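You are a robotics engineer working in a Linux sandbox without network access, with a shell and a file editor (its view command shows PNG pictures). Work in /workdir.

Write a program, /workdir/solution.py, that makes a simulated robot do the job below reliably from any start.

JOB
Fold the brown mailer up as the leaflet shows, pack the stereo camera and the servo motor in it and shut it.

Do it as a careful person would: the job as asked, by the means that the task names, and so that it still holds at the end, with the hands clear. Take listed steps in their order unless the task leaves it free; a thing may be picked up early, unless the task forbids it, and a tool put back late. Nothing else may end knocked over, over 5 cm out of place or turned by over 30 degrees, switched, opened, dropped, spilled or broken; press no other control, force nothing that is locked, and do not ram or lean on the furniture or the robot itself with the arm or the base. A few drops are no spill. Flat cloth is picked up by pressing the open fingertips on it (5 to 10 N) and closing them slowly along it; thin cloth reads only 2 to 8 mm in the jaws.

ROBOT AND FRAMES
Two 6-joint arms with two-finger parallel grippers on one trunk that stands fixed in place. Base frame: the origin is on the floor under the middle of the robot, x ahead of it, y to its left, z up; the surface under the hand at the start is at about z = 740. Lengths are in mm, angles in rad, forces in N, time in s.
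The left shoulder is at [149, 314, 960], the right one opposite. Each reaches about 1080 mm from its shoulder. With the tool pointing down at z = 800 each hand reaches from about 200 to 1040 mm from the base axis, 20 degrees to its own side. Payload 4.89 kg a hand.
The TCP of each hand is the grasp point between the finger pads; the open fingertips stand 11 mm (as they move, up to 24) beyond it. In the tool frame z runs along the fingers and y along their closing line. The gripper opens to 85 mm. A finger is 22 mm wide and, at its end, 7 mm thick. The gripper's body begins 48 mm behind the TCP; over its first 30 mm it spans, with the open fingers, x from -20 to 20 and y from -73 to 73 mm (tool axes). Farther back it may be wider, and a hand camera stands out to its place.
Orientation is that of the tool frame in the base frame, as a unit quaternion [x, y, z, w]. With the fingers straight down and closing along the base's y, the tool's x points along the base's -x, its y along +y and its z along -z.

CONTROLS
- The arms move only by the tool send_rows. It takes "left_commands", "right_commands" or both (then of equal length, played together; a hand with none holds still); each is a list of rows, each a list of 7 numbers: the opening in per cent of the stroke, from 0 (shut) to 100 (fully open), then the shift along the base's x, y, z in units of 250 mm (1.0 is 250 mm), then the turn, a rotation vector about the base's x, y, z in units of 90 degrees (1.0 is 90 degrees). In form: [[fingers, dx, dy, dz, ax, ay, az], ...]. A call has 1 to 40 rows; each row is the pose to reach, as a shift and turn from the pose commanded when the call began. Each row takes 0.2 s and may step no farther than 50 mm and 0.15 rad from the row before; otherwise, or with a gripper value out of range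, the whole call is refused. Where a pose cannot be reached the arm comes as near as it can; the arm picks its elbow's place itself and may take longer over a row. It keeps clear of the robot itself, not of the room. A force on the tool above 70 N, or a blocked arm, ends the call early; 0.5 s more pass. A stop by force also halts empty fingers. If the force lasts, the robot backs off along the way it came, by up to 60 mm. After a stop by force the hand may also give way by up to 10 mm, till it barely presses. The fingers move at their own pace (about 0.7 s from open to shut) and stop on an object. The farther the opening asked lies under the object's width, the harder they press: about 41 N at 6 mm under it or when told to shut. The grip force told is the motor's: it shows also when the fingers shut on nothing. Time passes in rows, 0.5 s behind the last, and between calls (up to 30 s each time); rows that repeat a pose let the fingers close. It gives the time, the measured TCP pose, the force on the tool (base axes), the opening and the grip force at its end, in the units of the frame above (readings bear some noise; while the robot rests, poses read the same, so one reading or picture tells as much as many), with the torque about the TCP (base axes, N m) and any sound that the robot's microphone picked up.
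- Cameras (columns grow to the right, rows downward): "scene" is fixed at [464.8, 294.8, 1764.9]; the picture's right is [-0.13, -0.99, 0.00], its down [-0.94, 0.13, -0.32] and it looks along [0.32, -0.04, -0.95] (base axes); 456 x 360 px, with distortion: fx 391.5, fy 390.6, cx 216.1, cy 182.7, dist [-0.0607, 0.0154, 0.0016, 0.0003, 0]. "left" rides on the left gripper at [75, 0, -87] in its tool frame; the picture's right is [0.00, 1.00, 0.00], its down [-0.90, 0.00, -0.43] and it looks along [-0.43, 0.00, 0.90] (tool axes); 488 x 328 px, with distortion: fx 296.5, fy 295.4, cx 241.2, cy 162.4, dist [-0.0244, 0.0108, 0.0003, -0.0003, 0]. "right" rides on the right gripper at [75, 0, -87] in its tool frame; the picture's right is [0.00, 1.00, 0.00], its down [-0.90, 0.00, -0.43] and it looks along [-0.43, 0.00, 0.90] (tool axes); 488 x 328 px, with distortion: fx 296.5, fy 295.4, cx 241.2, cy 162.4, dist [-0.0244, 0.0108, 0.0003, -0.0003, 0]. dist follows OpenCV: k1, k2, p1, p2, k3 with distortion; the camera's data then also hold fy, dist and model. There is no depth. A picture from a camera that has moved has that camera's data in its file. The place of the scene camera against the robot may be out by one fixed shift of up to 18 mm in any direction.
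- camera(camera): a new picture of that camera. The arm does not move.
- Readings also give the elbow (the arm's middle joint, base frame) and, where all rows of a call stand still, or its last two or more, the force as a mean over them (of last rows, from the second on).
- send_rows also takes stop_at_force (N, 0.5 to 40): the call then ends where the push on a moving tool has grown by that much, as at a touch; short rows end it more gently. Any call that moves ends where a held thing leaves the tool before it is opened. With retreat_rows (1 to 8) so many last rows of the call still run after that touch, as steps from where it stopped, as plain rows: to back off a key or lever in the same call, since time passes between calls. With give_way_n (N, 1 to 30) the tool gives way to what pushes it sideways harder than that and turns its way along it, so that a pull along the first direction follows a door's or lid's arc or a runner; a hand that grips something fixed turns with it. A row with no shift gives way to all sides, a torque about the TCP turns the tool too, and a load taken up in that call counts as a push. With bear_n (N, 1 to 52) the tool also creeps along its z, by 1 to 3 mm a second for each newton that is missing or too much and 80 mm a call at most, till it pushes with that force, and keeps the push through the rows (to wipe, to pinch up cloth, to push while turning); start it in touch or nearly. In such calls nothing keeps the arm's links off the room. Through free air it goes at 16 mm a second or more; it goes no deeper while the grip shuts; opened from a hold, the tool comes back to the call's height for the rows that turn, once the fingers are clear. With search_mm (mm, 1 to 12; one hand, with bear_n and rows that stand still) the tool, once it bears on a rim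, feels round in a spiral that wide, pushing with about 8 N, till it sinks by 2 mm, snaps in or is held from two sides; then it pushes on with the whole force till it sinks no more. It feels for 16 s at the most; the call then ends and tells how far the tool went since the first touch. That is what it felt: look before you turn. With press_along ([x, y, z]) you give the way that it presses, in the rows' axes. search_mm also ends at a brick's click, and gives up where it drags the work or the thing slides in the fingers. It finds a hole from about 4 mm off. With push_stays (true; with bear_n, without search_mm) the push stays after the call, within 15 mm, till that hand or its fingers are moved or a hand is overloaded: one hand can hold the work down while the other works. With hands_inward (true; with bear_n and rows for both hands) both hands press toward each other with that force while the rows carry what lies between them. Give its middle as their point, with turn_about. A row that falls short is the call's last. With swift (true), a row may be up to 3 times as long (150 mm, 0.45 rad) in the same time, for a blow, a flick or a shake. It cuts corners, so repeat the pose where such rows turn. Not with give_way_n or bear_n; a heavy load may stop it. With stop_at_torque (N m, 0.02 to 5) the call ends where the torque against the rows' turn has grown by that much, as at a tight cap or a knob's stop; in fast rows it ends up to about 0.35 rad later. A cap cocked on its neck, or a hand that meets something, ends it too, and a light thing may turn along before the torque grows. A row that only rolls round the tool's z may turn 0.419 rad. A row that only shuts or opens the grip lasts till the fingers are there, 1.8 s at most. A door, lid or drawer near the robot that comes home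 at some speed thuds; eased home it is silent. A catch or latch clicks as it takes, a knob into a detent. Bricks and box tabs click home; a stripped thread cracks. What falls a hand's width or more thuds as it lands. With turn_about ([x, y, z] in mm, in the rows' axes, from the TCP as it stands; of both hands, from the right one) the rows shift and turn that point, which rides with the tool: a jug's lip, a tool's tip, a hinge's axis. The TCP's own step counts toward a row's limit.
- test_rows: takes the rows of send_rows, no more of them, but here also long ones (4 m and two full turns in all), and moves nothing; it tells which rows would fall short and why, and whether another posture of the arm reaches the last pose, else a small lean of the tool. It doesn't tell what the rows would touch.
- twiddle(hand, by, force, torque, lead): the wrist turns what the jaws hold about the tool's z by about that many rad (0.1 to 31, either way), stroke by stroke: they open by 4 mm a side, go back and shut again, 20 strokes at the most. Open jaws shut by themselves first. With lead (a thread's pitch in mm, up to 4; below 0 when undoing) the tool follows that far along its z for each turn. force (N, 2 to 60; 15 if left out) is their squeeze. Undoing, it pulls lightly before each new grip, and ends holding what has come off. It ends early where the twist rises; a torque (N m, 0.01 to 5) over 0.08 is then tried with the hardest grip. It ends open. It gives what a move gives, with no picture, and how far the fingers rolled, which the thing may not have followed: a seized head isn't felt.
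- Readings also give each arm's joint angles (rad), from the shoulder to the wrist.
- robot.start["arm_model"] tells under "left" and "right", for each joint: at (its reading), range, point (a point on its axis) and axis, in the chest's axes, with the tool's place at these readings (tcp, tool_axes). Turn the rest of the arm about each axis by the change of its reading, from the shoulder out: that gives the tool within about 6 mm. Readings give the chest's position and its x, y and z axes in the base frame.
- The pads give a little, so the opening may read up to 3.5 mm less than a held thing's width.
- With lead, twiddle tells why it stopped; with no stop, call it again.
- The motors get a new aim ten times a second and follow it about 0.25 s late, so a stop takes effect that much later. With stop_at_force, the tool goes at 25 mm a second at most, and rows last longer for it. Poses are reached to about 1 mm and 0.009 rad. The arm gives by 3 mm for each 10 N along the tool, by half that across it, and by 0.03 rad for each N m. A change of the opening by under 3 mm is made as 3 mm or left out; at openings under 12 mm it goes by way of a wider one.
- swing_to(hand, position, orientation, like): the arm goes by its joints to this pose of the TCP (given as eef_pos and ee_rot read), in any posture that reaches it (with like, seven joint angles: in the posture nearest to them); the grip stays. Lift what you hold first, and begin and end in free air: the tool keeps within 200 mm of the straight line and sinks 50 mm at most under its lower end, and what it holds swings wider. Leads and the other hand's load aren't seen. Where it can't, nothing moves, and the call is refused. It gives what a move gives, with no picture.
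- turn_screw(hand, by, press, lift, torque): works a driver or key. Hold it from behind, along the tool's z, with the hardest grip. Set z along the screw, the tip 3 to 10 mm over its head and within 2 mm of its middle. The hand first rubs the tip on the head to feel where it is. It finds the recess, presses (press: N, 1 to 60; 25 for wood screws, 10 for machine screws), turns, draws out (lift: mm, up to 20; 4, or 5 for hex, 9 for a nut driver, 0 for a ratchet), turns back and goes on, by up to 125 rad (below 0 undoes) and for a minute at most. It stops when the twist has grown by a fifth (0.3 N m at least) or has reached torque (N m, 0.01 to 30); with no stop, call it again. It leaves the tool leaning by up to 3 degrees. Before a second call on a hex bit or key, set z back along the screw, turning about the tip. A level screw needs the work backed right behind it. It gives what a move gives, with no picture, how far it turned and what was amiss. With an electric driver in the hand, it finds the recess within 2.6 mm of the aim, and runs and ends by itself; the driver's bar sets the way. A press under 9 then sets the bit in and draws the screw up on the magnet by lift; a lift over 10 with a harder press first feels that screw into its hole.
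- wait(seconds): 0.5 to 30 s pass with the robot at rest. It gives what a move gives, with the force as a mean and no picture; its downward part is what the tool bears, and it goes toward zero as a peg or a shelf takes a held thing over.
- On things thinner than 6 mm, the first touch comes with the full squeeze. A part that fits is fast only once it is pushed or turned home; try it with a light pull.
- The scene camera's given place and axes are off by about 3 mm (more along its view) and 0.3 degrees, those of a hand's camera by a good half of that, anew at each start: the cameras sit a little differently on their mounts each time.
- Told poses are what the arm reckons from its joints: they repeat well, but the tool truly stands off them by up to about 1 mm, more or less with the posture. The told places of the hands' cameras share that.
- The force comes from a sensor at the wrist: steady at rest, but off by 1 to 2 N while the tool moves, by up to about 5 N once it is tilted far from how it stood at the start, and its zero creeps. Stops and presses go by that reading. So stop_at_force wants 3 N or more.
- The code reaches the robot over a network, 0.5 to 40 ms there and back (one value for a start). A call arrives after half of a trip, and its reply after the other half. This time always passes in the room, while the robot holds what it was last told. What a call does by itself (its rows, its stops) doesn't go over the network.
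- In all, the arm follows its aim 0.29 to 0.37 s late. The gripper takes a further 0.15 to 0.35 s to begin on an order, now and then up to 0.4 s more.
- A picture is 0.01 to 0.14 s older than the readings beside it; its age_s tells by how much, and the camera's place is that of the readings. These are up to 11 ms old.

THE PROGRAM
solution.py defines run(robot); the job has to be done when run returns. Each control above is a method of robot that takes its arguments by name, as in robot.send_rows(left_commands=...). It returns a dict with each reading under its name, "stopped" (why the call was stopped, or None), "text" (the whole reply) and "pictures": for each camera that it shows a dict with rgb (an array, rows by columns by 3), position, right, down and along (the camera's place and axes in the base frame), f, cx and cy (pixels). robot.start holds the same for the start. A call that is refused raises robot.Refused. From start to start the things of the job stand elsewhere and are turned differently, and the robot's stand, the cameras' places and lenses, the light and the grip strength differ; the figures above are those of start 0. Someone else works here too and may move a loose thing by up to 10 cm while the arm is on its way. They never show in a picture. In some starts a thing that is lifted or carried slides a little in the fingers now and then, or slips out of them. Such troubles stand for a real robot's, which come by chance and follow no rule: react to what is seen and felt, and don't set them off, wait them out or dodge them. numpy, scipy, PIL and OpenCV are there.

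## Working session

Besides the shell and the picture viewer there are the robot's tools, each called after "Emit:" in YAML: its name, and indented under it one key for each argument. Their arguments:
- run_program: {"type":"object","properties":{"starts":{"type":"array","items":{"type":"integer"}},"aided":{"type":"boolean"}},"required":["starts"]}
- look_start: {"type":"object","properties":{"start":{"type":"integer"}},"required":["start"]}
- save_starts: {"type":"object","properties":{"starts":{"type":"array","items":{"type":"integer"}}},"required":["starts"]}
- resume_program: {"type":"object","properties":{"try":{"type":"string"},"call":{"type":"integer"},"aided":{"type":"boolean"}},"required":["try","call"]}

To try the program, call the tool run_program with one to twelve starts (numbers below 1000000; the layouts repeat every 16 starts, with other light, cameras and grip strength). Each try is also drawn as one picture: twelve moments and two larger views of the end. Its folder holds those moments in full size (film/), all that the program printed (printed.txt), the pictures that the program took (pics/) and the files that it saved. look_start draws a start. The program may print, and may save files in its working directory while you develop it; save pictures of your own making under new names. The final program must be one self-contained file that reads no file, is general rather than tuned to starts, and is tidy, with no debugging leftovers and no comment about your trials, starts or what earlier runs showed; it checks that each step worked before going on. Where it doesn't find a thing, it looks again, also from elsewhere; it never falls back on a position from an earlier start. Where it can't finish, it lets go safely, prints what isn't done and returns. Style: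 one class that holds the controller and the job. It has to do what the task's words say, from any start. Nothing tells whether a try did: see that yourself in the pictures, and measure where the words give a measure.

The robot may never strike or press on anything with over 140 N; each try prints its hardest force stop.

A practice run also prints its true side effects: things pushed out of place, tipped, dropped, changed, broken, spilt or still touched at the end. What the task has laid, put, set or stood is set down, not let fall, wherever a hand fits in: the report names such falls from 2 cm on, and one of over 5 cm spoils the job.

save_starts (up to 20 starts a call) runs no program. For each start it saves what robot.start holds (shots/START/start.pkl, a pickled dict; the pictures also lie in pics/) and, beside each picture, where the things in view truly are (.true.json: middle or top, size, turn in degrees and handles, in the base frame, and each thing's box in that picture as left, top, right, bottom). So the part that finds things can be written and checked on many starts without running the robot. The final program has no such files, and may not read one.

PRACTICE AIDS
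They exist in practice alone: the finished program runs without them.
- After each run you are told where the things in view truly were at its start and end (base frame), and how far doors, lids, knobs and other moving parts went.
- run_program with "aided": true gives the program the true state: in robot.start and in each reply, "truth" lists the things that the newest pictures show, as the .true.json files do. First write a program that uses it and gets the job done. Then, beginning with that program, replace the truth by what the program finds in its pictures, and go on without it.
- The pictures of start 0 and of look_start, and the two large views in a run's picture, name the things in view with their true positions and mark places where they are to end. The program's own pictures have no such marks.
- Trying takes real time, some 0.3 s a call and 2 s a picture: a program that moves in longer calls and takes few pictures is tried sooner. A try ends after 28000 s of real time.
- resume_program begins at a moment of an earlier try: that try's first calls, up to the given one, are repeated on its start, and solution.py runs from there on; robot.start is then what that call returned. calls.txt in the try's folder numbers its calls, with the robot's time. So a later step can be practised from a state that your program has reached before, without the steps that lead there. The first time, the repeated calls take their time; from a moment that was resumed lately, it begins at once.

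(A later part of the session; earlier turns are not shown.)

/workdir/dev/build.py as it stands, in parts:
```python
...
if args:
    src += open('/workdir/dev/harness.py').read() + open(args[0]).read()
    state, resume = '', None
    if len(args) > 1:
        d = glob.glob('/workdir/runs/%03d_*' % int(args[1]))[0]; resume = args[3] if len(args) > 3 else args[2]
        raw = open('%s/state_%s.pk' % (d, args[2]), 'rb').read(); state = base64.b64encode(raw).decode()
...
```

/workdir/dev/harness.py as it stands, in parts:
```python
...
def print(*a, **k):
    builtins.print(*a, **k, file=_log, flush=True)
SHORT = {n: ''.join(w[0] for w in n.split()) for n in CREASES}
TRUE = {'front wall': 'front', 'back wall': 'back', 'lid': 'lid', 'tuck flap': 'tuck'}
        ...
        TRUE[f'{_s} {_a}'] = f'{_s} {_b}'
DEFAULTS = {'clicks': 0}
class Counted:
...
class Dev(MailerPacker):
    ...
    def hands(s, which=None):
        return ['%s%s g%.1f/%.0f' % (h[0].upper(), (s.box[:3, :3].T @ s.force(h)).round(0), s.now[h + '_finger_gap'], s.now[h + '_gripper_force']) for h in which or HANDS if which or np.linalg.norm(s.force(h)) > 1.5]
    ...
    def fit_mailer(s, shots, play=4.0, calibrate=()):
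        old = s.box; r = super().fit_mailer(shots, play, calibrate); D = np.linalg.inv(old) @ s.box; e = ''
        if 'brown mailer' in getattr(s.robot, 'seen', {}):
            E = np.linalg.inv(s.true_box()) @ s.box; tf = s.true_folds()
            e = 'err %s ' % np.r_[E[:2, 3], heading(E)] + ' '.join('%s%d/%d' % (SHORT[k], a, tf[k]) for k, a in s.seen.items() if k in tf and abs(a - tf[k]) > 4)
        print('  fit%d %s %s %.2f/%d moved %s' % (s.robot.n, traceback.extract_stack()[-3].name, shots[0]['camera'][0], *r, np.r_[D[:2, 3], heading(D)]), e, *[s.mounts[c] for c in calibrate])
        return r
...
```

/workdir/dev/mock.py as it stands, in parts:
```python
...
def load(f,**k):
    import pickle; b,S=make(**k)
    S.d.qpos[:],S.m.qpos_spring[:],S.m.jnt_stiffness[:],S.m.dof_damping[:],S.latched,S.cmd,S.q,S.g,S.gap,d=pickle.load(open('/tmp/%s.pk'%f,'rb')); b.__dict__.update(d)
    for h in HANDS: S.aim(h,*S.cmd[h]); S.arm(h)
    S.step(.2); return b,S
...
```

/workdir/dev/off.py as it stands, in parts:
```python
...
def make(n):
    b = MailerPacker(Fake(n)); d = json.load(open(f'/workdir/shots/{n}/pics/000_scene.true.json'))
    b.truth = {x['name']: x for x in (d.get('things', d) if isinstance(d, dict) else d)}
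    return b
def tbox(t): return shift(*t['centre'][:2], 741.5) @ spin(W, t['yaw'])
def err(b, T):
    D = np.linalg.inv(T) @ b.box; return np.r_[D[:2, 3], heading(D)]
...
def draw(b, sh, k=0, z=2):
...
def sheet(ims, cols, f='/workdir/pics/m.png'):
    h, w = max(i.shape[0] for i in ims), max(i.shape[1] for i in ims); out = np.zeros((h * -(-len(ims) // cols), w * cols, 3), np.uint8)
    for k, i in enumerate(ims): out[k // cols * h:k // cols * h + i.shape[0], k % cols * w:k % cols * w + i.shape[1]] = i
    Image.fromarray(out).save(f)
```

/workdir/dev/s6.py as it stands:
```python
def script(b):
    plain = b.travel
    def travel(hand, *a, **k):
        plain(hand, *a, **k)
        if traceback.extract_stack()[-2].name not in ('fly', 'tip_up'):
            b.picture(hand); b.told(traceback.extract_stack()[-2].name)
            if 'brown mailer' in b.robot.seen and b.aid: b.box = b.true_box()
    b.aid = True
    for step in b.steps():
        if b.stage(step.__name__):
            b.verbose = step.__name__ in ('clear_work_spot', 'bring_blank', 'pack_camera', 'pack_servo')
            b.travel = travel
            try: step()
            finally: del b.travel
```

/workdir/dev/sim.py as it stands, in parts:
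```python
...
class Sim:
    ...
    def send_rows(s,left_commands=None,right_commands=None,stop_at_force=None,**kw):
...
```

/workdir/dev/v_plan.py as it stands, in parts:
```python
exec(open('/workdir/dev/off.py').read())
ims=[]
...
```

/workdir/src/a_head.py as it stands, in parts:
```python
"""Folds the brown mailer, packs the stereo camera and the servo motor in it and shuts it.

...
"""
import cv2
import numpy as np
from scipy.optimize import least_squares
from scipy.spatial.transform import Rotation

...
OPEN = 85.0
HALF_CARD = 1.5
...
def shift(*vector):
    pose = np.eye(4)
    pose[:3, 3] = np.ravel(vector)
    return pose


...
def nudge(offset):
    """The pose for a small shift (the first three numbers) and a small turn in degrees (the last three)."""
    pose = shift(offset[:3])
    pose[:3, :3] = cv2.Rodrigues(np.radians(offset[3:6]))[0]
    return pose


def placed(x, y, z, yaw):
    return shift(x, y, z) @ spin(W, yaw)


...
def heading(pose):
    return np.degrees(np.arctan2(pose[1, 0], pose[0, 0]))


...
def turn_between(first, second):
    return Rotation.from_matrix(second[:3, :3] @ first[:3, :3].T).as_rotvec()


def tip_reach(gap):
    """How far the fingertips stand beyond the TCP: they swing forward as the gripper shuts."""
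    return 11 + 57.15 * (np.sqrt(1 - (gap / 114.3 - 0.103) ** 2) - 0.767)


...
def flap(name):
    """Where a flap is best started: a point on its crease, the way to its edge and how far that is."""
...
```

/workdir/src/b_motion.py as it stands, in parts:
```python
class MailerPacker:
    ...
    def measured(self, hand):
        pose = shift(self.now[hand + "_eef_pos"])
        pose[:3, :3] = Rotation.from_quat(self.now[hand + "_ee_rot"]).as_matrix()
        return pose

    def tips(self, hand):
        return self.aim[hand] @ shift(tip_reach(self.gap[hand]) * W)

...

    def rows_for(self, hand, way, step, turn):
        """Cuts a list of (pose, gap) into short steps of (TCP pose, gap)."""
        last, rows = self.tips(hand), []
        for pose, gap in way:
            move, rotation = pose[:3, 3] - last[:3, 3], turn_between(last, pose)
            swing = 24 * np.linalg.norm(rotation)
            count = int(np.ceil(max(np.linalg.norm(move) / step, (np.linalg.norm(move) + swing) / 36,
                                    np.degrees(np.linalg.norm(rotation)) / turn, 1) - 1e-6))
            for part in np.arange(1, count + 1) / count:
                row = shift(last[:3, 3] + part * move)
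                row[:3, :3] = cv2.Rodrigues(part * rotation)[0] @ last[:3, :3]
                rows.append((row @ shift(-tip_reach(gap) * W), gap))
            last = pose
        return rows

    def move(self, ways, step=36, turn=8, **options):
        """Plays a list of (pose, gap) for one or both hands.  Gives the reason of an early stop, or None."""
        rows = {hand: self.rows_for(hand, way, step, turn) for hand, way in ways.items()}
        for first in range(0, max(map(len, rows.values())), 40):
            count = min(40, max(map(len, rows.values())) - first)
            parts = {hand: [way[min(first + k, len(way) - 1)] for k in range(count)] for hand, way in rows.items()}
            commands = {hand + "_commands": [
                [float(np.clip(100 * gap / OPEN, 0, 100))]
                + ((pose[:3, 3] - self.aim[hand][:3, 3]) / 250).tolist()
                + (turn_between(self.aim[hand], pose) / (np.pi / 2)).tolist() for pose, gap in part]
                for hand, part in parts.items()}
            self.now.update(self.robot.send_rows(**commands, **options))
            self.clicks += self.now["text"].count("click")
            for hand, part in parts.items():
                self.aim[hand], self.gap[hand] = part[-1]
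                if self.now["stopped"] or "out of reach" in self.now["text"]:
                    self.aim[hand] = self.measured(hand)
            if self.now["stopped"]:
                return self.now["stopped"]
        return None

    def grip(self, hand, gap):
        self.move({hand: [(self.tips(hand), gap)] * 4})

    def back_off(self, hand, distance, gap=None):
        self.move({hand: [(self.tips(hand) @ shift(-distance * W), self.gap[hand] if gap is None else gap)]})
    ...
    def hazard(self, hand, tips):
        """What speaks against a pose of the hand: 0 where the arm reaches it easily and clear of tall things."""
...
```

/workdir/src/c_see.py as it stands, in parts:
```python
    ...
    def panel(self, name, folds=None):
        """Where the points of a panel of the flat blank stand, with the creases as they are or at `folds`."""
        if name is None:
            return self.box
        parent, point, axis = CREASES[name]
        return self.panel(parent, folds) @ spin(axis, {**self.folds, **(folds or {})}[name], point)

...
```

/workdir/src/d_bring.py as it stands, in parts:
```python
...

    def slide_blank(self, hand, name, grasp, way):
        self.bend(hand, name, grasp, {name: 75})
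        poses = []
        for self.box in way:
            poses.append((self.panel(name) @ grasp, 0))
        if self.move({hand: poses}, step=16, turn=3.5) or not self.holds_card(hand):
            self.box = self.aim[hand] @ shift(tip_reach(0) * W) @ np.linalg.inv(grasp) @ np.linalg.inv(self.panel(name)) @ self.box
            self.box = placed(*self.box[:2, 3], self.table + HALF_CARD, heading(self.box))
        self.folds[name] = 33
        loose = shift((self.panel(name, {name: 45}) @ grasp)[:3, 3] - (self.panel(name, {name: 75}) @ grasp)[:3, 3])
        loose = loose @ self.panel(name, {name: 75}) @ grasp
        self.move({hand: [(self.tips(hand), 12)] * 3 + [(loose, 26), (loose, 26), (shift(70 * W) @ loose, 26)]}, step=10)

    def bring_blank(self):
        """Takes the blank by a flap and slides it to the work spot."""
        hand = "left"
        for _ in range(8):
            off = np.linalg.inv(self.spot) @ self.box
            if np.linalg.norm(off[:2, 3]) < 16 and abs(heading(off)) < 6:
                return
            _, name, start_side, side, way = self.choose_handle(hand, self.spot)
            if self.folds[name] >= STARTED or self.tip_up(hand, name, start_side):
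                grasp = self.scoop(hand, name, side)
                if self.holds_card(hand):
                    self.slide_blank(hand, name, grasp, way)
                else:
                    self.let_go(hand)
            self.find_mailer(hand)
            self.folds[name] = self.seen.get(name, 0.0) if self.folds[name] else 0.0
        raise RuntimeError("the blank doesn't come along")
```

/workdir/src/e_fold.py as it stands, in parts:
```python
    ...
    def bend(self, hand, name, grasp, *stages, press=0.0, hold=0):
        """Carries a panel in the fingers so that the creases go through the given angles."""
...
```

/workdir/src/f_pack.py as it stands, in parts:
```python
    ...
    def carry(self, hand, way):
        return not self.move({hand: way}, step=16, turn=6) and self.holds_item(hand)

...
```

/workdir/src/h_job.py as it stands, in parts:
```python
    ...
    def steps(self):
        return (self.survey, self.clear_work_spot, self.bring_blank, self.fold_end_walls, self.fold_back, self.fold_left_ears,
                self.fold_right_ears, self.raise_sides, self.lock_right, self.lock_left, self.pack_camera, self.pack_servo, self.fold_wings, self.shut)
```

```bash
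cd /workdir; for d in $(ls -d runs/*/ | tail -2); do echo $d; cut -c1-190 $d/log.txt; done
```

```text
runs/041_start0/
== survey call 0 t 0
  fit4 script s 0.82/190 moved [-1.2  2.1 -0.5] err [ 1.  -1.5  0.5] 
  fit8 survey l 0.83/362 moved [-1.5  1.3 -0.3] err [-0.5 -0.1  0.1]  [ 1.8 -1.1  1.9  0.2  0.1 -0. ]
  fit8 script s 0.82/190 moved [ 0.  -0.   0.2] err [-0.5 -0.2  0.3]  [-2.2 -1.  10.4 -0.   0.1  0.1]
  item8 stere l None [983.0, 435.0, 750.0]
  item8 stere s [-1.9  1.  -0. ] [983.0, 435.0, 750.0]
  item8 servo l [-0.4  0.4  1.3] [622.0, 127.0, 749.0]
  item8 servo s [0.8 0.1 1.3] [622.0, 127.0, 749.0]
== clear_work_spot call 8 t 18
   m9 [267.2 107.3 102. ] L[-0. -0.  0.] g66.4/0 R[-1.  1. -1.] g85.3/0
  item10 servo l [0.2 0.3 0.8] [622.0, 127.0, 749.0]
   m11 [267.6 106.7   2. ] L[-0. -0.  0.] g66.4/0
   m12 [267.6 106.7   2. ] L[-0. -0. -1.] g38.9/38 R[-1.  1. -0.] g85.3/0
   m13 [267.6 106.7  14. ] L[-0. -0. -1.] g38.9/39
   m14 [577.4   8.3  14. ] L[-0. -0. -0.] g38.9/39
   m15 [577.4   8.3   0. ] L[-0. -0.  0.] g38.9/38
   m16 [577.4   8.3   0. ] L[-0. -0.  0.] g48.9/0
   m17 [577.4   8.3   0. ] L[-0. -0.  0.] g65.6/0
   m18 [577.4   8.3  70. ] L[-1. -0. -0.] g65.6/0
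== bring_blank call 18 t 40
  handle 66 right inner -1.0 -1.0 31 spot [515.   5.]
   m19 [188.5   0.   70.2] L[-1.  0. -0.] g58.9/0 R[-1.  1. -0.] g85.3/0
  fit20 tip_up l 0.78/40 moved [ 0.2 -0.3 -0.2] err [-0.3 -0.4  0.2] 
   m21 [188.5  -0.    4.2] L[-1. -0.  0.] g58.9/0
   m22 [188.5  -0.  -12.8] L[ 3. -7. 29.] g61.6/10
   m23 [185.   -0.  -12.6] L[ 2. -4. 25.] g56.7/9 R[-1.  1.  0.] g85.3/0
   [24] stopped in row 1 (left hand): the held thing left the tool; the commanded pose is now the measured one
   m24 [184.5   1.1  -0.4] L[ 2. -1.  8.] g44.0/3
   m25 [187.   -0.   79.9] L[ 1. -2. -0.] g60.8/0
   m26 [217.8  -0.   78.5] L[-2.  3. -2.] g24.0/0
  T scoop  | d [0.3 0.4] -0 z742 tilt0  L[-2.  3. -2.] g24.0/0
   m28 [192.8   0.   17.5] L[-3.  3. -3.] g24.0/0
   m29 [201.    0.   23.7] L[-2.  3. -3.] g0.0/30
   m30 [187.6   0.   31.4] L[-2.  3. -3.] g0.0/30
   m31 [187.6   0.   31.4] L[-2.  3. -4.] g25.9/0
   m32 [246.2  -0.   85.9] L[-3.  3. -3.] g25.9/0
   m33 [ 64.9  21.6 300.5] L[-0.  0. -1.] g85.3/0 R[-1.  1. -0.] g85.3/0
  fit34 find_mailer l 0.77/161 moved [-13.1   0.   -0.1] err [-0.8  0.  -0.1] 
  handle 66 right inner -1.0 -1.0 31 spot [515.   5.]
   m35 [188.5  -0.   70.2] L[-1.  0.  0.] g59.1/0 R[-1.  1. -0.] g85.3/0
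  fit36 tip_up l 0.80/39 moved [ 0.8 -0.3 -0.1] err [-0.  -0.3 -0.2] 
   m37 [188.5  -0.    4.2] L[-0.  0.  0.] g59.1/0
   m38 [188.5  -0.  -12.8] L[  2. -10.  35.] g62.9/13 R[-1.  1. -0.] g85.3/0
   m39 [185.    0.  -12.6] L[10. -4. 36.] g46.4/20 R[-1.  2. -0.] g85.3/0
   m40 [172.8   0.   13.9] L[ 5. -1. 44.] g48.1/31 R[-0.  2. -0.] g85.3/0
   m41 [187.   -0.   79.9] L[ 0. -2.  0.] g61.6/0
   m42 [217.8  -0.   78.5] L[-2.  3. -3.] g24.3/0 R[-1.  1.  0.] g85.3/0
  T scoop ri20 | d [ 6.4 -0.3] 0 z742 tilt0  L[-2.  3. -3.] g24.3/0 R[-1.  1.  0.] g85.3/0
   m44 [192.8  -0.   17.5] L[-2.  3. -3.] g24.3/0
   m45 [201.   -0.   23.7] L[-4.  3.  1.] g4.3/37
   m46 [187.6   0.   31.4] L[-4.  3. -1.] g3.2/36
   m47 [165.9  -0.   44.4] L[-1.  1.  7.] g3.2/36 R[-1.  1.  1.] g85.3/0
   m48 [165.9   0.   44.4] L[-1.  2.  6.] g3.2/36
   m49 [186.5   0.  102.5] L[ 1.  1. -0.] g25.9/0
   m50 [-11.6 -23.  300.5] L[-0.  0. -0.] g85.3/0
  fit51 find_mailer l 0.98/217 moved [-21.7   2.6  -0.8] err [-0.7 -0.4  0.2] 
  handle 33 left inner -1.0 -1.0 31 spot [515.   5.]
   m52 [-188.5   -0.    70.2] L[-0. -0.  0.] g59.1/0
  fit53 tip_up l 0.81/42 moved [-0.5  0.8  0. ] err [-1.1  0.4  0.3] 
   m54 [-188.5    0.     4.2] L[-1.  0.  0.] g59.1/0 R[1. 1. 0.] g85.3/0
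   m55 [-188.5    0.   -12.8] L[-1. -9. 37.] g63.2/14
   m56 [-185.     0.   -12.6] L[-16.  -6.  38.] g45.9/19 R[1. 1. 0.] g85.3/0
   m57 [-172.8    0.    13.9] L[-6. -0. 43.] g48.9/30
   m58 [-187.     0.    79.9] L[ 1.  2. -0.] g61.6/0
   m59 [-217.8    0.    78.5] L[-4. -1. -3.] g23.5/0
  T scoop li21 | d [ 3.2 -2.4] -0 z742 tilt0  L[-4. -1. -3.] g23.5/0
   m61 [-192.8    0.    17.5] L[-4. -2. -2.] g23.5/0 R[ 0.  1. -1.] g85.3/0
   m62 [-201.     0.    23.7] L[-2. -2.  2.] g4.9/37 R[-0.  1. -1.] g85.3/0
   m63 [-187.6    0.    31.4] L[-3. -2. -0.] g3.5/36
   m64 [-165.9    0.    44.4] L[-2. -2.  7.] g3.5/36
   m65 [-165.9    0.    44.4] L[-4.  3. 10.] g3.2/36 R[-0.  1. -1.] g85.3/0
   m66 [-186.5    0.   102.5] L[-2. -1. -1.] g25.9/0 R[-0.  2. -1.] g85.3/0
   m67 [-11.6 -23.  300.5] L[-0.  0.  0.] g84.8/0
  fit68 find_mailer l 0.98/230 moved [17.9  4.7  1.5] err [-0.1 -0.3  0.5] 
  handle 2 left inner -1.0 -1.0 31 spot [515.   5.]
   m69 [-207.6    0.    96.7] L[-4. -2. -2.] g24.0/0 R[ 1.  1. -1.] g85.3/0
  T scoop li38 | d [0.1 0.3] -1 z742 tilt0  L[-4. -2. -2.] g24.0/0 R[ 1.  1. -1.] g85.3/0
   m71 [-182.6    0.    35.7] L[-4. -2. -3.] g24.0/0
   m72 [-190.8    0.    41.9] L[-4. -1. -2.] g2.7/36
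   m73 [-187.6   -0.    31.4] L[-6.  0.  4.] g3.2/36
   m74 [-165.9    0.    44.4] L[-3. -1.  8.] g3.5/36 R[ 1.  1. -1.] g85.3/0
   m75 [-165.9    0.    44.4] L[-0.  1.  4.] g4.1/36
   m76 [-186.5    0.   102.5] L[-2. -1. -1.] g25.9/0
   m77 [-11.6 -23.  300.5] L[-1.  0.  0.] g85.3/0
  fit78 find_mailer l 0.98/214 moved [19.2  0.8  1.2] err [ 0.2 -0.2  0.2] 
  handle 2 left inner -1.0 -1.0 31 spot [515.   5.]
   m79 [-208.7    0.    95.3] L[-4. -1. -2.] g24.0/0
  T scoop li38 | d [-0.2  0.2] -0 z742 tilt0  L[-4. -1. -2.] g24.0/0
   m81 [-183.7    0.    34.3] L[-4. -1. -2.] g24.0/0
   m82 [-191.9    0.    40.5] L[-5. -2. -2.] g2.7/36
   m83 [-187.6    0.    31.4] L[-7. -2.  4.] g3.2/36
   m84 [-165.9    0.    44.4] L[-4. -2.  8.] g3.5/36
   m85 [-165.9    0.    44.4] L[-1.  2.  5.] g4.1/37
   m86 [-186.5    0.   102.5] L[-2. -0. -1.] g25.9/0
   m87 [-11.6 -23.  300.5] L[-0.  0.  0.] g85.3/0
  fit88 find_mailer l 0.98/224 moved [18.  2.  1.] err [ 0. -0. -0.] 
  handle 3 left inner -1.0 -1.0 31 spot [515.   5.]
   m89 [-208.2    0.    96. ] L[-4. -2. -2.] g24.0/0
  T scoop li38 | d [-0.  0.] 0 z742 tilt0  L[-4. -2. -2.] g24.0/0
   m91 [-183.2    0.    35. ] L[-4. -1. -2.] g24.0/0
   m92 [-191.3    0.    41.2] L[-4. -2. -2.] g2.7/35
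   m93 [-187.6    0.    31.4] L[-6. -3.  4.] g3.2/36
   m94 [-165.9    0.    44.4] L[-3. -1.  8.] g3.2/35
   m95 [-165.9    0.    44.4] L[-0.  1.  5.] g3.5/36
   m96 [-186.5    0.   102.5] L[-2. -0. -1.] g25.9/0
   m97 [-11.6 -23.  300.5] L[-1.  1.  0.] g85.3/0
  fit98 find_mailer l 0.98/227 moved [18.4  2.7  1.1] err [-0.6 -0.3  0.1] 
  handle 2 left inner -1.0 -1.0 31 spot [515.   5.]
   m99 [-207.8    0.    96.5] L[-4. -2. -2.] g23.5/0
  T scoop li38 | d [0.6 0.3] -0 z742 tilt0  L[-4. -2. -2.] g23.5/0
   m101 [-182.8   -0.    35.5] L[-5. -2. -3.] g23.5/0
   m102 [-190.9    0.    41.7] L[-4. -2. -3.] g2.7/36
   m103 [-187.6   -0.    31.4] L[-6. -0.  3.] g3.2/36
   m104 [-165.9    0.    44.4] L[-4. -1.  9.] g3.2/36
   m105 [-165.9    0.    44.4] L[-0.  2.  6.] g3.5/37
   m106 [-186.5    0.   102.5] L[-2. -0. -1.] g25.9/0
   m107 [-11.6 -23.  300.5] L[-1.  0. -0.] g85.3/0
  fit108 find_mailer l 0.99/230 moved [18.4  2.7  1.2] err [ 0.4 -0.3  0.2] 
  handle 2 left inner -1.0 -1.0 31 spot [515.   5.]
   m109 [-208.     0.    96.2] L[-5. -2. -2.] g24.0/0
  T scoop li38 | d [-0.4  0.3] -0 z742 tilt0  L[-5. -2. -2.] g24.0/0
   m111 [-183.     0.    35.2] L[-5. -1. -3.] g24.0/0
   m112 [-191.2    0.    41.4] L[-4. -2. -2.] g2.7/36
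   m113 [-187.6    0.    31.4] L[-7. -2.  4.] g3.2/36
   m114 [-165.9    0.    44.4] L[-4. -2.  8.] g3.2/36
   m115 [-165.9    0.    44.4] L[-1.  3.  7.] g3.5/36
   m116 [-186.5    0.   102.5] L[-2. -0. -1.] g25.9/0
   m117 [-11.6 -23.  300.5] L[-1.  1. -1.] g85.3/0
  fit118 find_mailer l 0.98/223 moved [17.3  1.7  1.2] err [ 0.3 -0.3  0.2] 
Traceback (most recent call last):
  File "solution.py", line 1296, in run
    script(b)
    ~~~~~~^^^
  File "solution.py", line 1314, in script
    try: step()
         ~~~~^^
  File "solution.py", line 688, in bring_blank
    raise RuntimeError("the blank doesn't come along")
RuntimeError: the blank doesn't come along

runs/041_start22/
== survey call 0 t 0
  fit4 script s 0.91/214 moved [-1.6 -3.4 -0.7] err [ 0.1 -1.1  0.3] 
  fit8 survey l 0.91/372 moved [0.1 0.3 0.2] err [ 0.2 -0.8  0.5]  [ 1.4  0.4  0.7 -0.1  0.1  0. ]
  fit8 script s 0.92/219 moved [ 0.  -0.  -0.1] err [ 0.2 -0.8  0.4]  [ 0.6  0.7  9.5  0.  -0.  -0. ]
  item8 stere l None [1045.0, 99.0, 750.0]
  item8 stere s [-0.3  0.9  0. ] [1045.0, 99.0, 750.0]
  item8 servo l [ 0.9 -0.9  0. ] [586.0, -41.0, 749.0]
  item8 servo s [ 1.7 -0.9  0. ] [586.0, -41.0, 749.0]
== clear_work_spot call 8 t 16
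   m9 [-183.   153.9  102. ] L[-0.  0.  0.] g66.5/0
  item10 servo l [ 1.  -0.1  0. ] [586.0, -41.0, 749.0]
   m11 [-182.4  154.8    2. ] L[-0.  0.  0.] g66.5/0
   m12 [-182.4  154.8    2. ] L[-0.  0. -1.] g38.8/22
   m13 [-182.4  154.8   14. ] L[-0.  0. -1.] g38.8/22
   m15 [-198.   494.8   14. ] L[ 0.  0. -0.] g38.8/22
   m16 [-198.   494.8    0. ] L[0. 0. 0.] g38.8/23
   m17 [-198.   494.8    0. ] L[0. 0. 1.] g49.1/0
   m18 [-198.   494.8    0. ] L[-0.  0.  0.] g66.0/0
   m19 [-198.   494.8   70. ] L[-0.  0.  0.] g66.0/0
== bring_blank call 19 t 42
  handle 181 right inner 1.0 1.0 31 spot [425.  20.]
   m20 [188.5  -0.   70.2] L[-0.  1.  0.] g59.2/0
  fit21 tip_up l 0.59/27 moved [ 1.  -0.4  0. ] err [ 1.2 -1.2  0.5] 
   m22 [188.5  -0.    4.2] L[0. 0. 0.] g59.2/0
   m23 [188.5  -0.  -12.8] L[-7.  2. 18.] g63.6/8
   m24 [185.   -0.  -12.6] L[ 6.  4. 22.] g48.8/16
   m25 [172.8   0.   13.9] L[ 8.  2. 25.] g48.5/14
   m26 [187.    0.   79.9] L[ 1. -0.  0.] g61.2/0
   m27 [217.8   0.   78.5] L[-1.  1. -0.] g24.5/0
  T scoop ri28 | d [2.  0.7] -0 z742 tilt0 
   m29 [192.8   0.   17.5] L[-1.  1. -0.] g24.5/0
   m30 [201.   -0.   23.7] L[-2.  0.  2.] g4.4/24
   m31 [187.6   0.   31.4] L[-1.  1. -0.] g3.2/22
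   m32 [165.9   0.   44.4] L[1. 0. 3.] g3.2/22
   m34 [165.9   0.   44.4] L[-2.  1.  3.] g3.2/23
   m35 [186.5   0.  102.5] L[-1.  0. -0.] g26.0/0
   m36 [-17.  -21.9 300.5] L[-0. -0. -0.] g85.2/0
  fit37 find_mailer l 1.00/218 moved [-21.5   3.6  -0.8] err [0.5 0.6 0.2] 
  handle 35 left inner -1.0 -1.0 31 spot [425.  20.]
   m38 [-188.5    0.    70.2] L[ 0. -0.  0.] g59.2/0
  fit39 tip_up l 0.94/47 moved [-0.9  0.4  0. ] err [-0.5  0.9  0.2] 
   m40 [-188.5    0.     4.2] L[-0. -0.  0.] g59.2/0
   m41 [-188.5    0.   -12.8] L[-1. -5. 31.] g64.4/12
   m42 [-185.     0.   -12.6] L[-8. -3. 31.] g48.8/15
   m43 [-172.8    0.    13.9] L[-11.  -2.  38.] g50.3/21
   m44 [-187.     0.    79.9] L[-1.  0.  0.] g60.9/0
   m45 [-217.8    0.    78.5] L[ 1. -1. -0.] g24.0/0
  T scoop li20 | d [ 1.5 -2.9] -1 z742 tilt0  L[ 1. -1. -0.] g24.0/0
   m47 [-192.8    0.    17.5] L[ 1. -1. -0.] g24.0/0
   m48 [-201.     0.    23.7] L[ 2. -1.  3.] g4.1/23
   m49 [-187.6    0.    31.4] L[ 1. -1.  0.] g3.2/22
   m50 [-165.9    0.    44.4] L[-1. -2.  4.] g3.6/22
   m51 [-165.9    0.    44.4] L[-2.  1.  5.] g3.2/22
   m52 [-186.5    0.   102.5] L[ 0. -0. -0.] g26.0/0
   m53 [-17.  -21.9 300.5] L[-0. -0.  0.] g85.2/0
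  fit54 find_mailer l 1.00/226 moved [21.9  3.4  1.6] err [-0.1  0.4  0.6] 
  handle 8 left inner -1.0 -1.0 31 spot [425.  20.]
   m55 [-209.9    0.    93.8] L[ 1. -1.  0.] g24.0/0
  T scoop li35 | d [ 0.1 -0.4] -1 z742 tilt0 
   m57 [-184.9    0.    32.8] L[ 0. -1.  0.] g24.0/0
   m58 [-193.    0.   39.] L[ 1. -1.  0.] g3.2/22
   m59 [-187.6    0.    31.4] L[-0. -1.  2.] g3.2/22
   m60 [-165.9    0.    44.4] L[-1.  0.  3.] g3.6/22
   m61 [-165.9   -0.    44.4] L[-2.  0.  5.] g3.2/22
   m62 [-186.5   -0.   102.5] L[-0. -0. -0.] g26.0/0
   m63 [-17.  -21.9 300.5] L[-0. -0.  0.] g85.2/0
  fit64 find_mailer l 1.00/222 moved [18.9  2.4  1.3] err [-0.1  0.4  0.3] 
  handle 7 left inner -1.0 -1.0 31 spot [425.  20.]
   m65 [-209.1   -0.    94.8] L[ 1. -1.  0.] g23.6/0
  T scoop li36 | d [ 0.1 -0.4] -0 z742 tilt0 
   m67 [-184.1   -0.    33.8] L[ 0. -1. -0.] g23.6/0
   m68 [-192.2    0.    40. ] L[ 1. -1.  0.] g3.2/22
   m69 [-187.6    0.    31.4] L[-0. -1.  2.] g3.2/22
   m70 [-165.9    0.    44.4] L[-1.  0.  4.] g3.2/23
   m71 [-165.9    0.    44.4] L[-2. -0.  6.] g3.2/22
   m72 [-186.5    0.   102.5] L[ 0. -0. -0.] g26.0/0
   m73 [-17.  -21.9 300.5] L[-0. -0. -0.] g85.2/0
  fit74 find_mailer l 1.00/224 moved [21.3  2.8  1.4] err [0.3 0.8 0.4] 
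  handle 8 left inner -1.0 -1.0 31 spot [425.  20.]
   m75 [-208.5    0.    95.5] L[ 0. -1.  0.] g24.5/0
  T scoop li37 | d [-0.3 -0.8] -0 z742 tilt0 
   m77 [-183.5    0.    34.5] L[ 1. -1.  0.] g24.5/0
   m78 [-191.7    0.    40.7] L[ 1. -1. -0.] g3.2/22
   m79 [-187.6    0.    31.4] L[-0. -1.  2.] g3.2/22
   m80 [-165.9    0.    44.4] L[-1.  1.  3.] g3.6/22
   m81 [-165.9   -0.    44.4] L[-3. -1.  7.] g3.2/23
   m82 [-186.5   -0.   102.5] L[ 0. -0. -0.] g26.0/0
   m83 [-17.  -21.9 300.5] L[-1.  0.  0.] g85.2/0
  fit84 find_mailer l 1.00/224 moved [18.6  2.9  1.4] err [-0.4 -0.1  0.4] 
  handle 7 left inner -1.0 -1.0 31 spot [425.  20.]
   m85 [-208.4    0.    95.6] L[ 1. -1.  0.] g23.6/0
  T scoop li37 | d [0.4 0.1] -0 z742 tilt0 
   m87 [-183.4   -0.    34.6] L[ 0. -1.  0.] g23.6/0
   m88 [-191.6    0.    40.8] L[ 1. -1.  0.] g2.7/22
   m89 [-187.6    0.    31.4] L[ 0. -1.  2.] g3.2/22
   m90 [-165.9    0.    44.4] L[-1.  0.  3.] g3.6/22
   m91 [-165.9    0.    44.4] L[-3. -0.  6.] g3.2/22
   m92 [-186.5    0.   102.5] L[-0. -0. -0.] g26.0/0
   m93 [-17.  -21.9 300.5] L[-1. -0.  0.] g84.8/0
  fit94 find_mailer l 1.00/225 moved [21.1  2.   1.2] err [0.1 1.  0.2] 
  handle 8 left inner -1.0 -1.0 31 spot [425.  20.]
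   m95 [-208.2    0.    96. ] L[ 1. -1.  0.] g24.5/0
  T scoop li37 | d [-0.1 -1. ] -0 z742 tilt0 
   m97 [-183.2    0.    35. ] L[ 0. -1. -0.] g24.5/0
   m98 [-191.4    0.    41.2] L[ 1. -1.  0.] g2.7/22
   m99 [-187.6    0.    31.4] L[-0. -1.  2.] g3.2/22
   m100 [-165.9    0.    44.4] L[-1. -0.  4.] g3.6/22
   m101 [-165.9   -0.    44.4] L[-2.  1.  5.] g3.2/22
   m102 [-186.5   -0.   102.5] L[ 0. -0. -0.] g26.0/0
   m103 [-17.  -21.9 300.5] L[-0. -0. -0.] g85.2/0
  fit104 find_mailer l 1.00/223 moved [21.2  1.7  1. ] err [ 0.2  0.7 -0. ] 
  handle 8 left inner -1.0 -1.0 31 spot [425.  20.]
   m105 [-208.3    0.    95.8] L[ 1. -0.  0.] g24.5/0
  T scoop li38 | d [-0.2 -0.7] 0 z742 tilt0 
   m107 [-183.3    0.    34.8] L[ 0. -1. -0.] g24.5/0
   m108 [-191.5    0.    41. ] L[ 1. -1. -0.] g2.7/22
   m109 [-187.6    0.    31.4] L[ 0. -1.  1.] g2.7/22
   m110 [-165.9    0.    44.4] L[-1.  1.  4.] g3.2/22
   m111 [-165.9    0.    44.4] L[-3.  0.  6.] g3.2/22
   m112 [-186.5    0.   102.5] L[ 0. -0. -1.] g26.0/0
   m113 [-17.  -21.9 300.5] L[-1. -0. -1.] g85.2/0
  fit114 find_mailer l 1.00/225 moved [19.1  4.2  1.2] err [0.1 0.2 0.2] 
Traceback (most recent call last):
  File "solution.py", line 1296, in run
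    script(b)
    ~~~~~~^^^
  File "solution.py", line 1314, in script
    try: step()
         ~~~~^^
  File "solution.py", line 688, in bring_blank
    raise RuntimeError("the blank doesn't come along")
RuntimeError: the blank doesn't come along
```

```bash
cd /workdir; python - <<'E'
s=open('src/b_motion.py').read()
a=s.index('    def rows_for('); b=s.index('    def grip(')
s=s[:a]+'''    def rows_for(self, hand, way, step, turn):
        """Cuts a list of (pose, gap) into short steps."""
        last, rows = self.tips(hand), []
        for pose, gap in way:
            move, rotation = pose[:3, 3] - last[:3, 3], turn_between(last, pose)
            swing = 24 * np.linalg.norm(rotation)
            count = int(np.ceil(max(np.linalg.norm(move) / step, (np.linalg.norm(move) + swing) / 36,
                                    np.degrees(np.linalg.norm(rotation)) / turn, 1) - 1e-6))
            for part in np.arange(1, count + 1) / count:
                row = shift(last[:3, 3] + part * move)
                row[:3, :3] = cv2.Rodrigues(part * rotation)[0] @ last[:3, :3]
                rows.append((row, gap))
            last = pose
        return rows

    def move(self, ways, step=36, turn=8, carrying=False, **options):
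        """Plays a list of (pose, gap) for one or both hands.  Gives the reason of an early stop, or None.
        Card that moves in the jaws is reported as lost; that ends the move only if the hand is `carrying`."""
        rows = {hand: self.rows_for(hand, way, step, turn) for hand, way in ways.items()}
        while any(rows.values()):
            count = min(40, max(map(len, rows.values())))
            parts = {hand: [(pose @ shift(-tip_reach(gap) * W), gap) for pose, gap in (way + way[-1:] * count)[:count]]
                     for hand, way in rows.items() if way}
            commands = {hand + "_commands": [
                [float(np.clip(100 * gap / OPEN, 0, 100))]
                + ((pose[:3, 3] - self.aim[hand][:3, 3]) / 250).tolist()
                + (turn_between(self.aim[hand], pose) / (np.pi / 2)).tolist() for pose, gap in part]
                for hand, part in parts.items()}
            self.now.update(self.robot.send_rows(**commands, **options))
            self.clicks += self.now["text"].count("click")
            stop, row = self.now["stopped"], re.search(r"stopped in row (\\d+)", self.now["text"])
            done = min(count, int(row[1])) if stop and row else count
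            for hand, part in parts.items():
                self.aim[hand], self.gap[hand] = part[done - 1]
                if stop or "out of reach" in self.now["text"]:
                    self.aim[hand] = self.measured(hand)
            if stop and (carrying or "left the tool" not in self.now["text"]):
                return stop
            rows = {hand: self.rows_for(hand, way[done:], step, turn) for hand, way in rows.items()}
        return None

'''+s[b:]
open('src/b_motion.py','w').write(s)
s=open('src/a_head.py').read()
s=s.replace('import cv2\n','import re\n\nimport cv2\n').replace('from scipy.optimize import least_squares\n','')
open('src/a_head.py','w').write(s)
s=open('src/f_pack.py').read()
s=s.replace("step=16, turn=6) and","step=16, turn=6, carrying=True) and")
open('src/f_pack.py','w').write(s)
s=open('src/d_bring.py').read()
a=s.index('    def slide_blank('); b=s.index('    def bring_blank(')
s=s[:a]+'''    def slide_blank(self, hand, name, grasp, way):
        """The flap's spring sends the blank a little away from the hand as it lets go; the way allows for that."""
        self.bend(hand, name, grasp, {name: 75})
        handle, kick = np.linalg.inv(self.box) @ self.panel(name) @ grasp, 8 * flap(name)[1]
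        self.move({hand: [(pose @ shift(part * kick) @ handle, 0) for pose, part in zip(way, np.linspace(0, 1, len(way)))]},
                  step=16, turn=3.5, carrying=True)
        reached = self.tips(hand) @ np.linalg.inv(handle)
        self.box = placed(*reached[:2, 3], self.table + HALF_CARD, heading(reached))
        if self.hazard(hand, self.panel(name, {name: 58}) @ grasp) < 10:
            self.bend(hand, name, grasp, {name: 58})
        self.grip(hand, 30)
        self.move({hand: [(shift(70 * W) @ self.tips(hand), 30)]})
        self.box, self.folds[name] = self.box @ shift(-kick), 36

'''+s[b:]
s=s.replace('''        for _ in range(8):
            off = np.linalg.inv(self.spot) @ self.box
            if np.linalg.norm(off[:2, 3]) < 16 and''','''        for attempt in range(8):
            off = np.linalg.inv(self.spot) @ self.box
            if np.linalg.norm(off[:2, 3]) < 12 + 3 * attempt and''')
open('src/d_bring.py','w').write(s)
s=open('dev/s6.py').read()
s=s.replace("b.verbose = step.__name__ in ('clear_work_spot', 'bring_blank', 'pack_camera', 'pack_servo')","b.verbose = step.__name__ in ('pack_camera', 'pack_servo')")
open('dev/s6.py','w').write(s)
E
cat > dev/v_looks.py <<'E'
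"""v_looks.py glob [draw]: refit the saved looks from a disturbed start"""
exec(open('/workdir/dev/off.py').read())
src=open('/workdir/dev/harness.py').read(); exec(src[src.index('SHORT ='):src.index('DEFAULTS')])
b=make(0); ims=[]; rng=np.random.default_rng(1)
for f in sorted(glob.glob('/workdir/runs/'+sys.argv[1])):
    d=pickle.load(open(f,'rb')); t=d['truth']; who=[w for w in d['who'] if w not in ('script','run','<module>','picture','travel')]
    if 'brown mailer' not in t or (len(sys.argv)>2 and not re.search(sys.argv[2],' '.join(who))): continue
    sh=dict(d['shot']); sh['rgb']=sh['rgb'].astype(np.float32); b.mounts=d['mounts']; b.folds=d['folds']; T=tbox(t['brown mailer'])
    tf={TRUE[n[13:]]:x['now'] for n,x in t.items() if n[13:] in TRUE}; o=[]
    for k in range(2):
        b.box=T@nudge(np.r_[(3,-3)[k],(2,-3)[k],0,0,0,(1.5,-1.5)[k]]); r=b.fit_mailer([sh],3); o.append(err(b,T))
    print(f[-6:-3],sh['camera'][0],'/'.join(who[-2:])[:26],'%.2f/%d'%r,*o,'sd',b.doubt[:3],' '.join('%s%d/%d'%(SHORT[k],a,tf[k]) for k,a in b.seen.items() if k in tf and abs(a-tf[k])>4))
    im=draw(b,sh,z=1); cv2.putText(im,f[-6:-3],(3,15),0,.5,(255,255,0)); ims.append(im)
if len(sys.argv)>3: sheet(ims[:16],int(sys.argv[3]))
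E
python dev/v_looks.py '041_start0/look_0[2-7]*' 'bring_blank$|scoop'; python dev/v_looks.py '041_start22/look_0[2-5]*' 'bring_blank$|scoop'
sed -i "s|d = glob.glob('/workdir/runs/%03d_\*' % int(args\[1\]))\[0\]|d = glob.glob('/workdir/runs/%03d_start%s' % (int(args[1].split('_')[0]), (args[1].split('_') + ['*'])[1]))[0]|" dev/build.py; python dev/build.py dev/s6.py 41_0 bring_blank
```

```text
027 l bring_blank/scoop 0.94/151 [-0.3 -0.3 -0.2] [-0.4 -0.3 -0.2] sd [0.4 0.2 0.1] 
043 l bring_blank/scoop 0.89/151 [ 0.3 -0.1  0.1] [ 0.2 -0.1  0.1] sd [0.5 0.2 0.1] 
060 l bring_blank/scoop 0.80/132 [ 0.1  0.8 -0.2] [-0.4  0.7 -0.3] sd [0.5 0.3 0.1] 
070 l bring_blank/scoop 0.76/131 [0.7 1.  0.5] [0.4 0.8 0.4] sd [0.5 0.4 0.1] 
028 l bring_blank/scoop 0.83/109 [ 0.6 -0.3  0.4] [ 0.3 -0.6  0.3] sd [0.5 0.3 0.1] 
046 l bring_blank/scoop 0.92/152 [0.3 0.9 0.5] [-0.1  0.9  0.5] sd [0.5 0.2 0.1] 
056 l bring_blank/scoop 0.89/150 [-0.7  0.6  0.5] [-0.9  0.6  0.5] sd [0.4 0.3 0.1] 
resume try 041_start0 call 18
```

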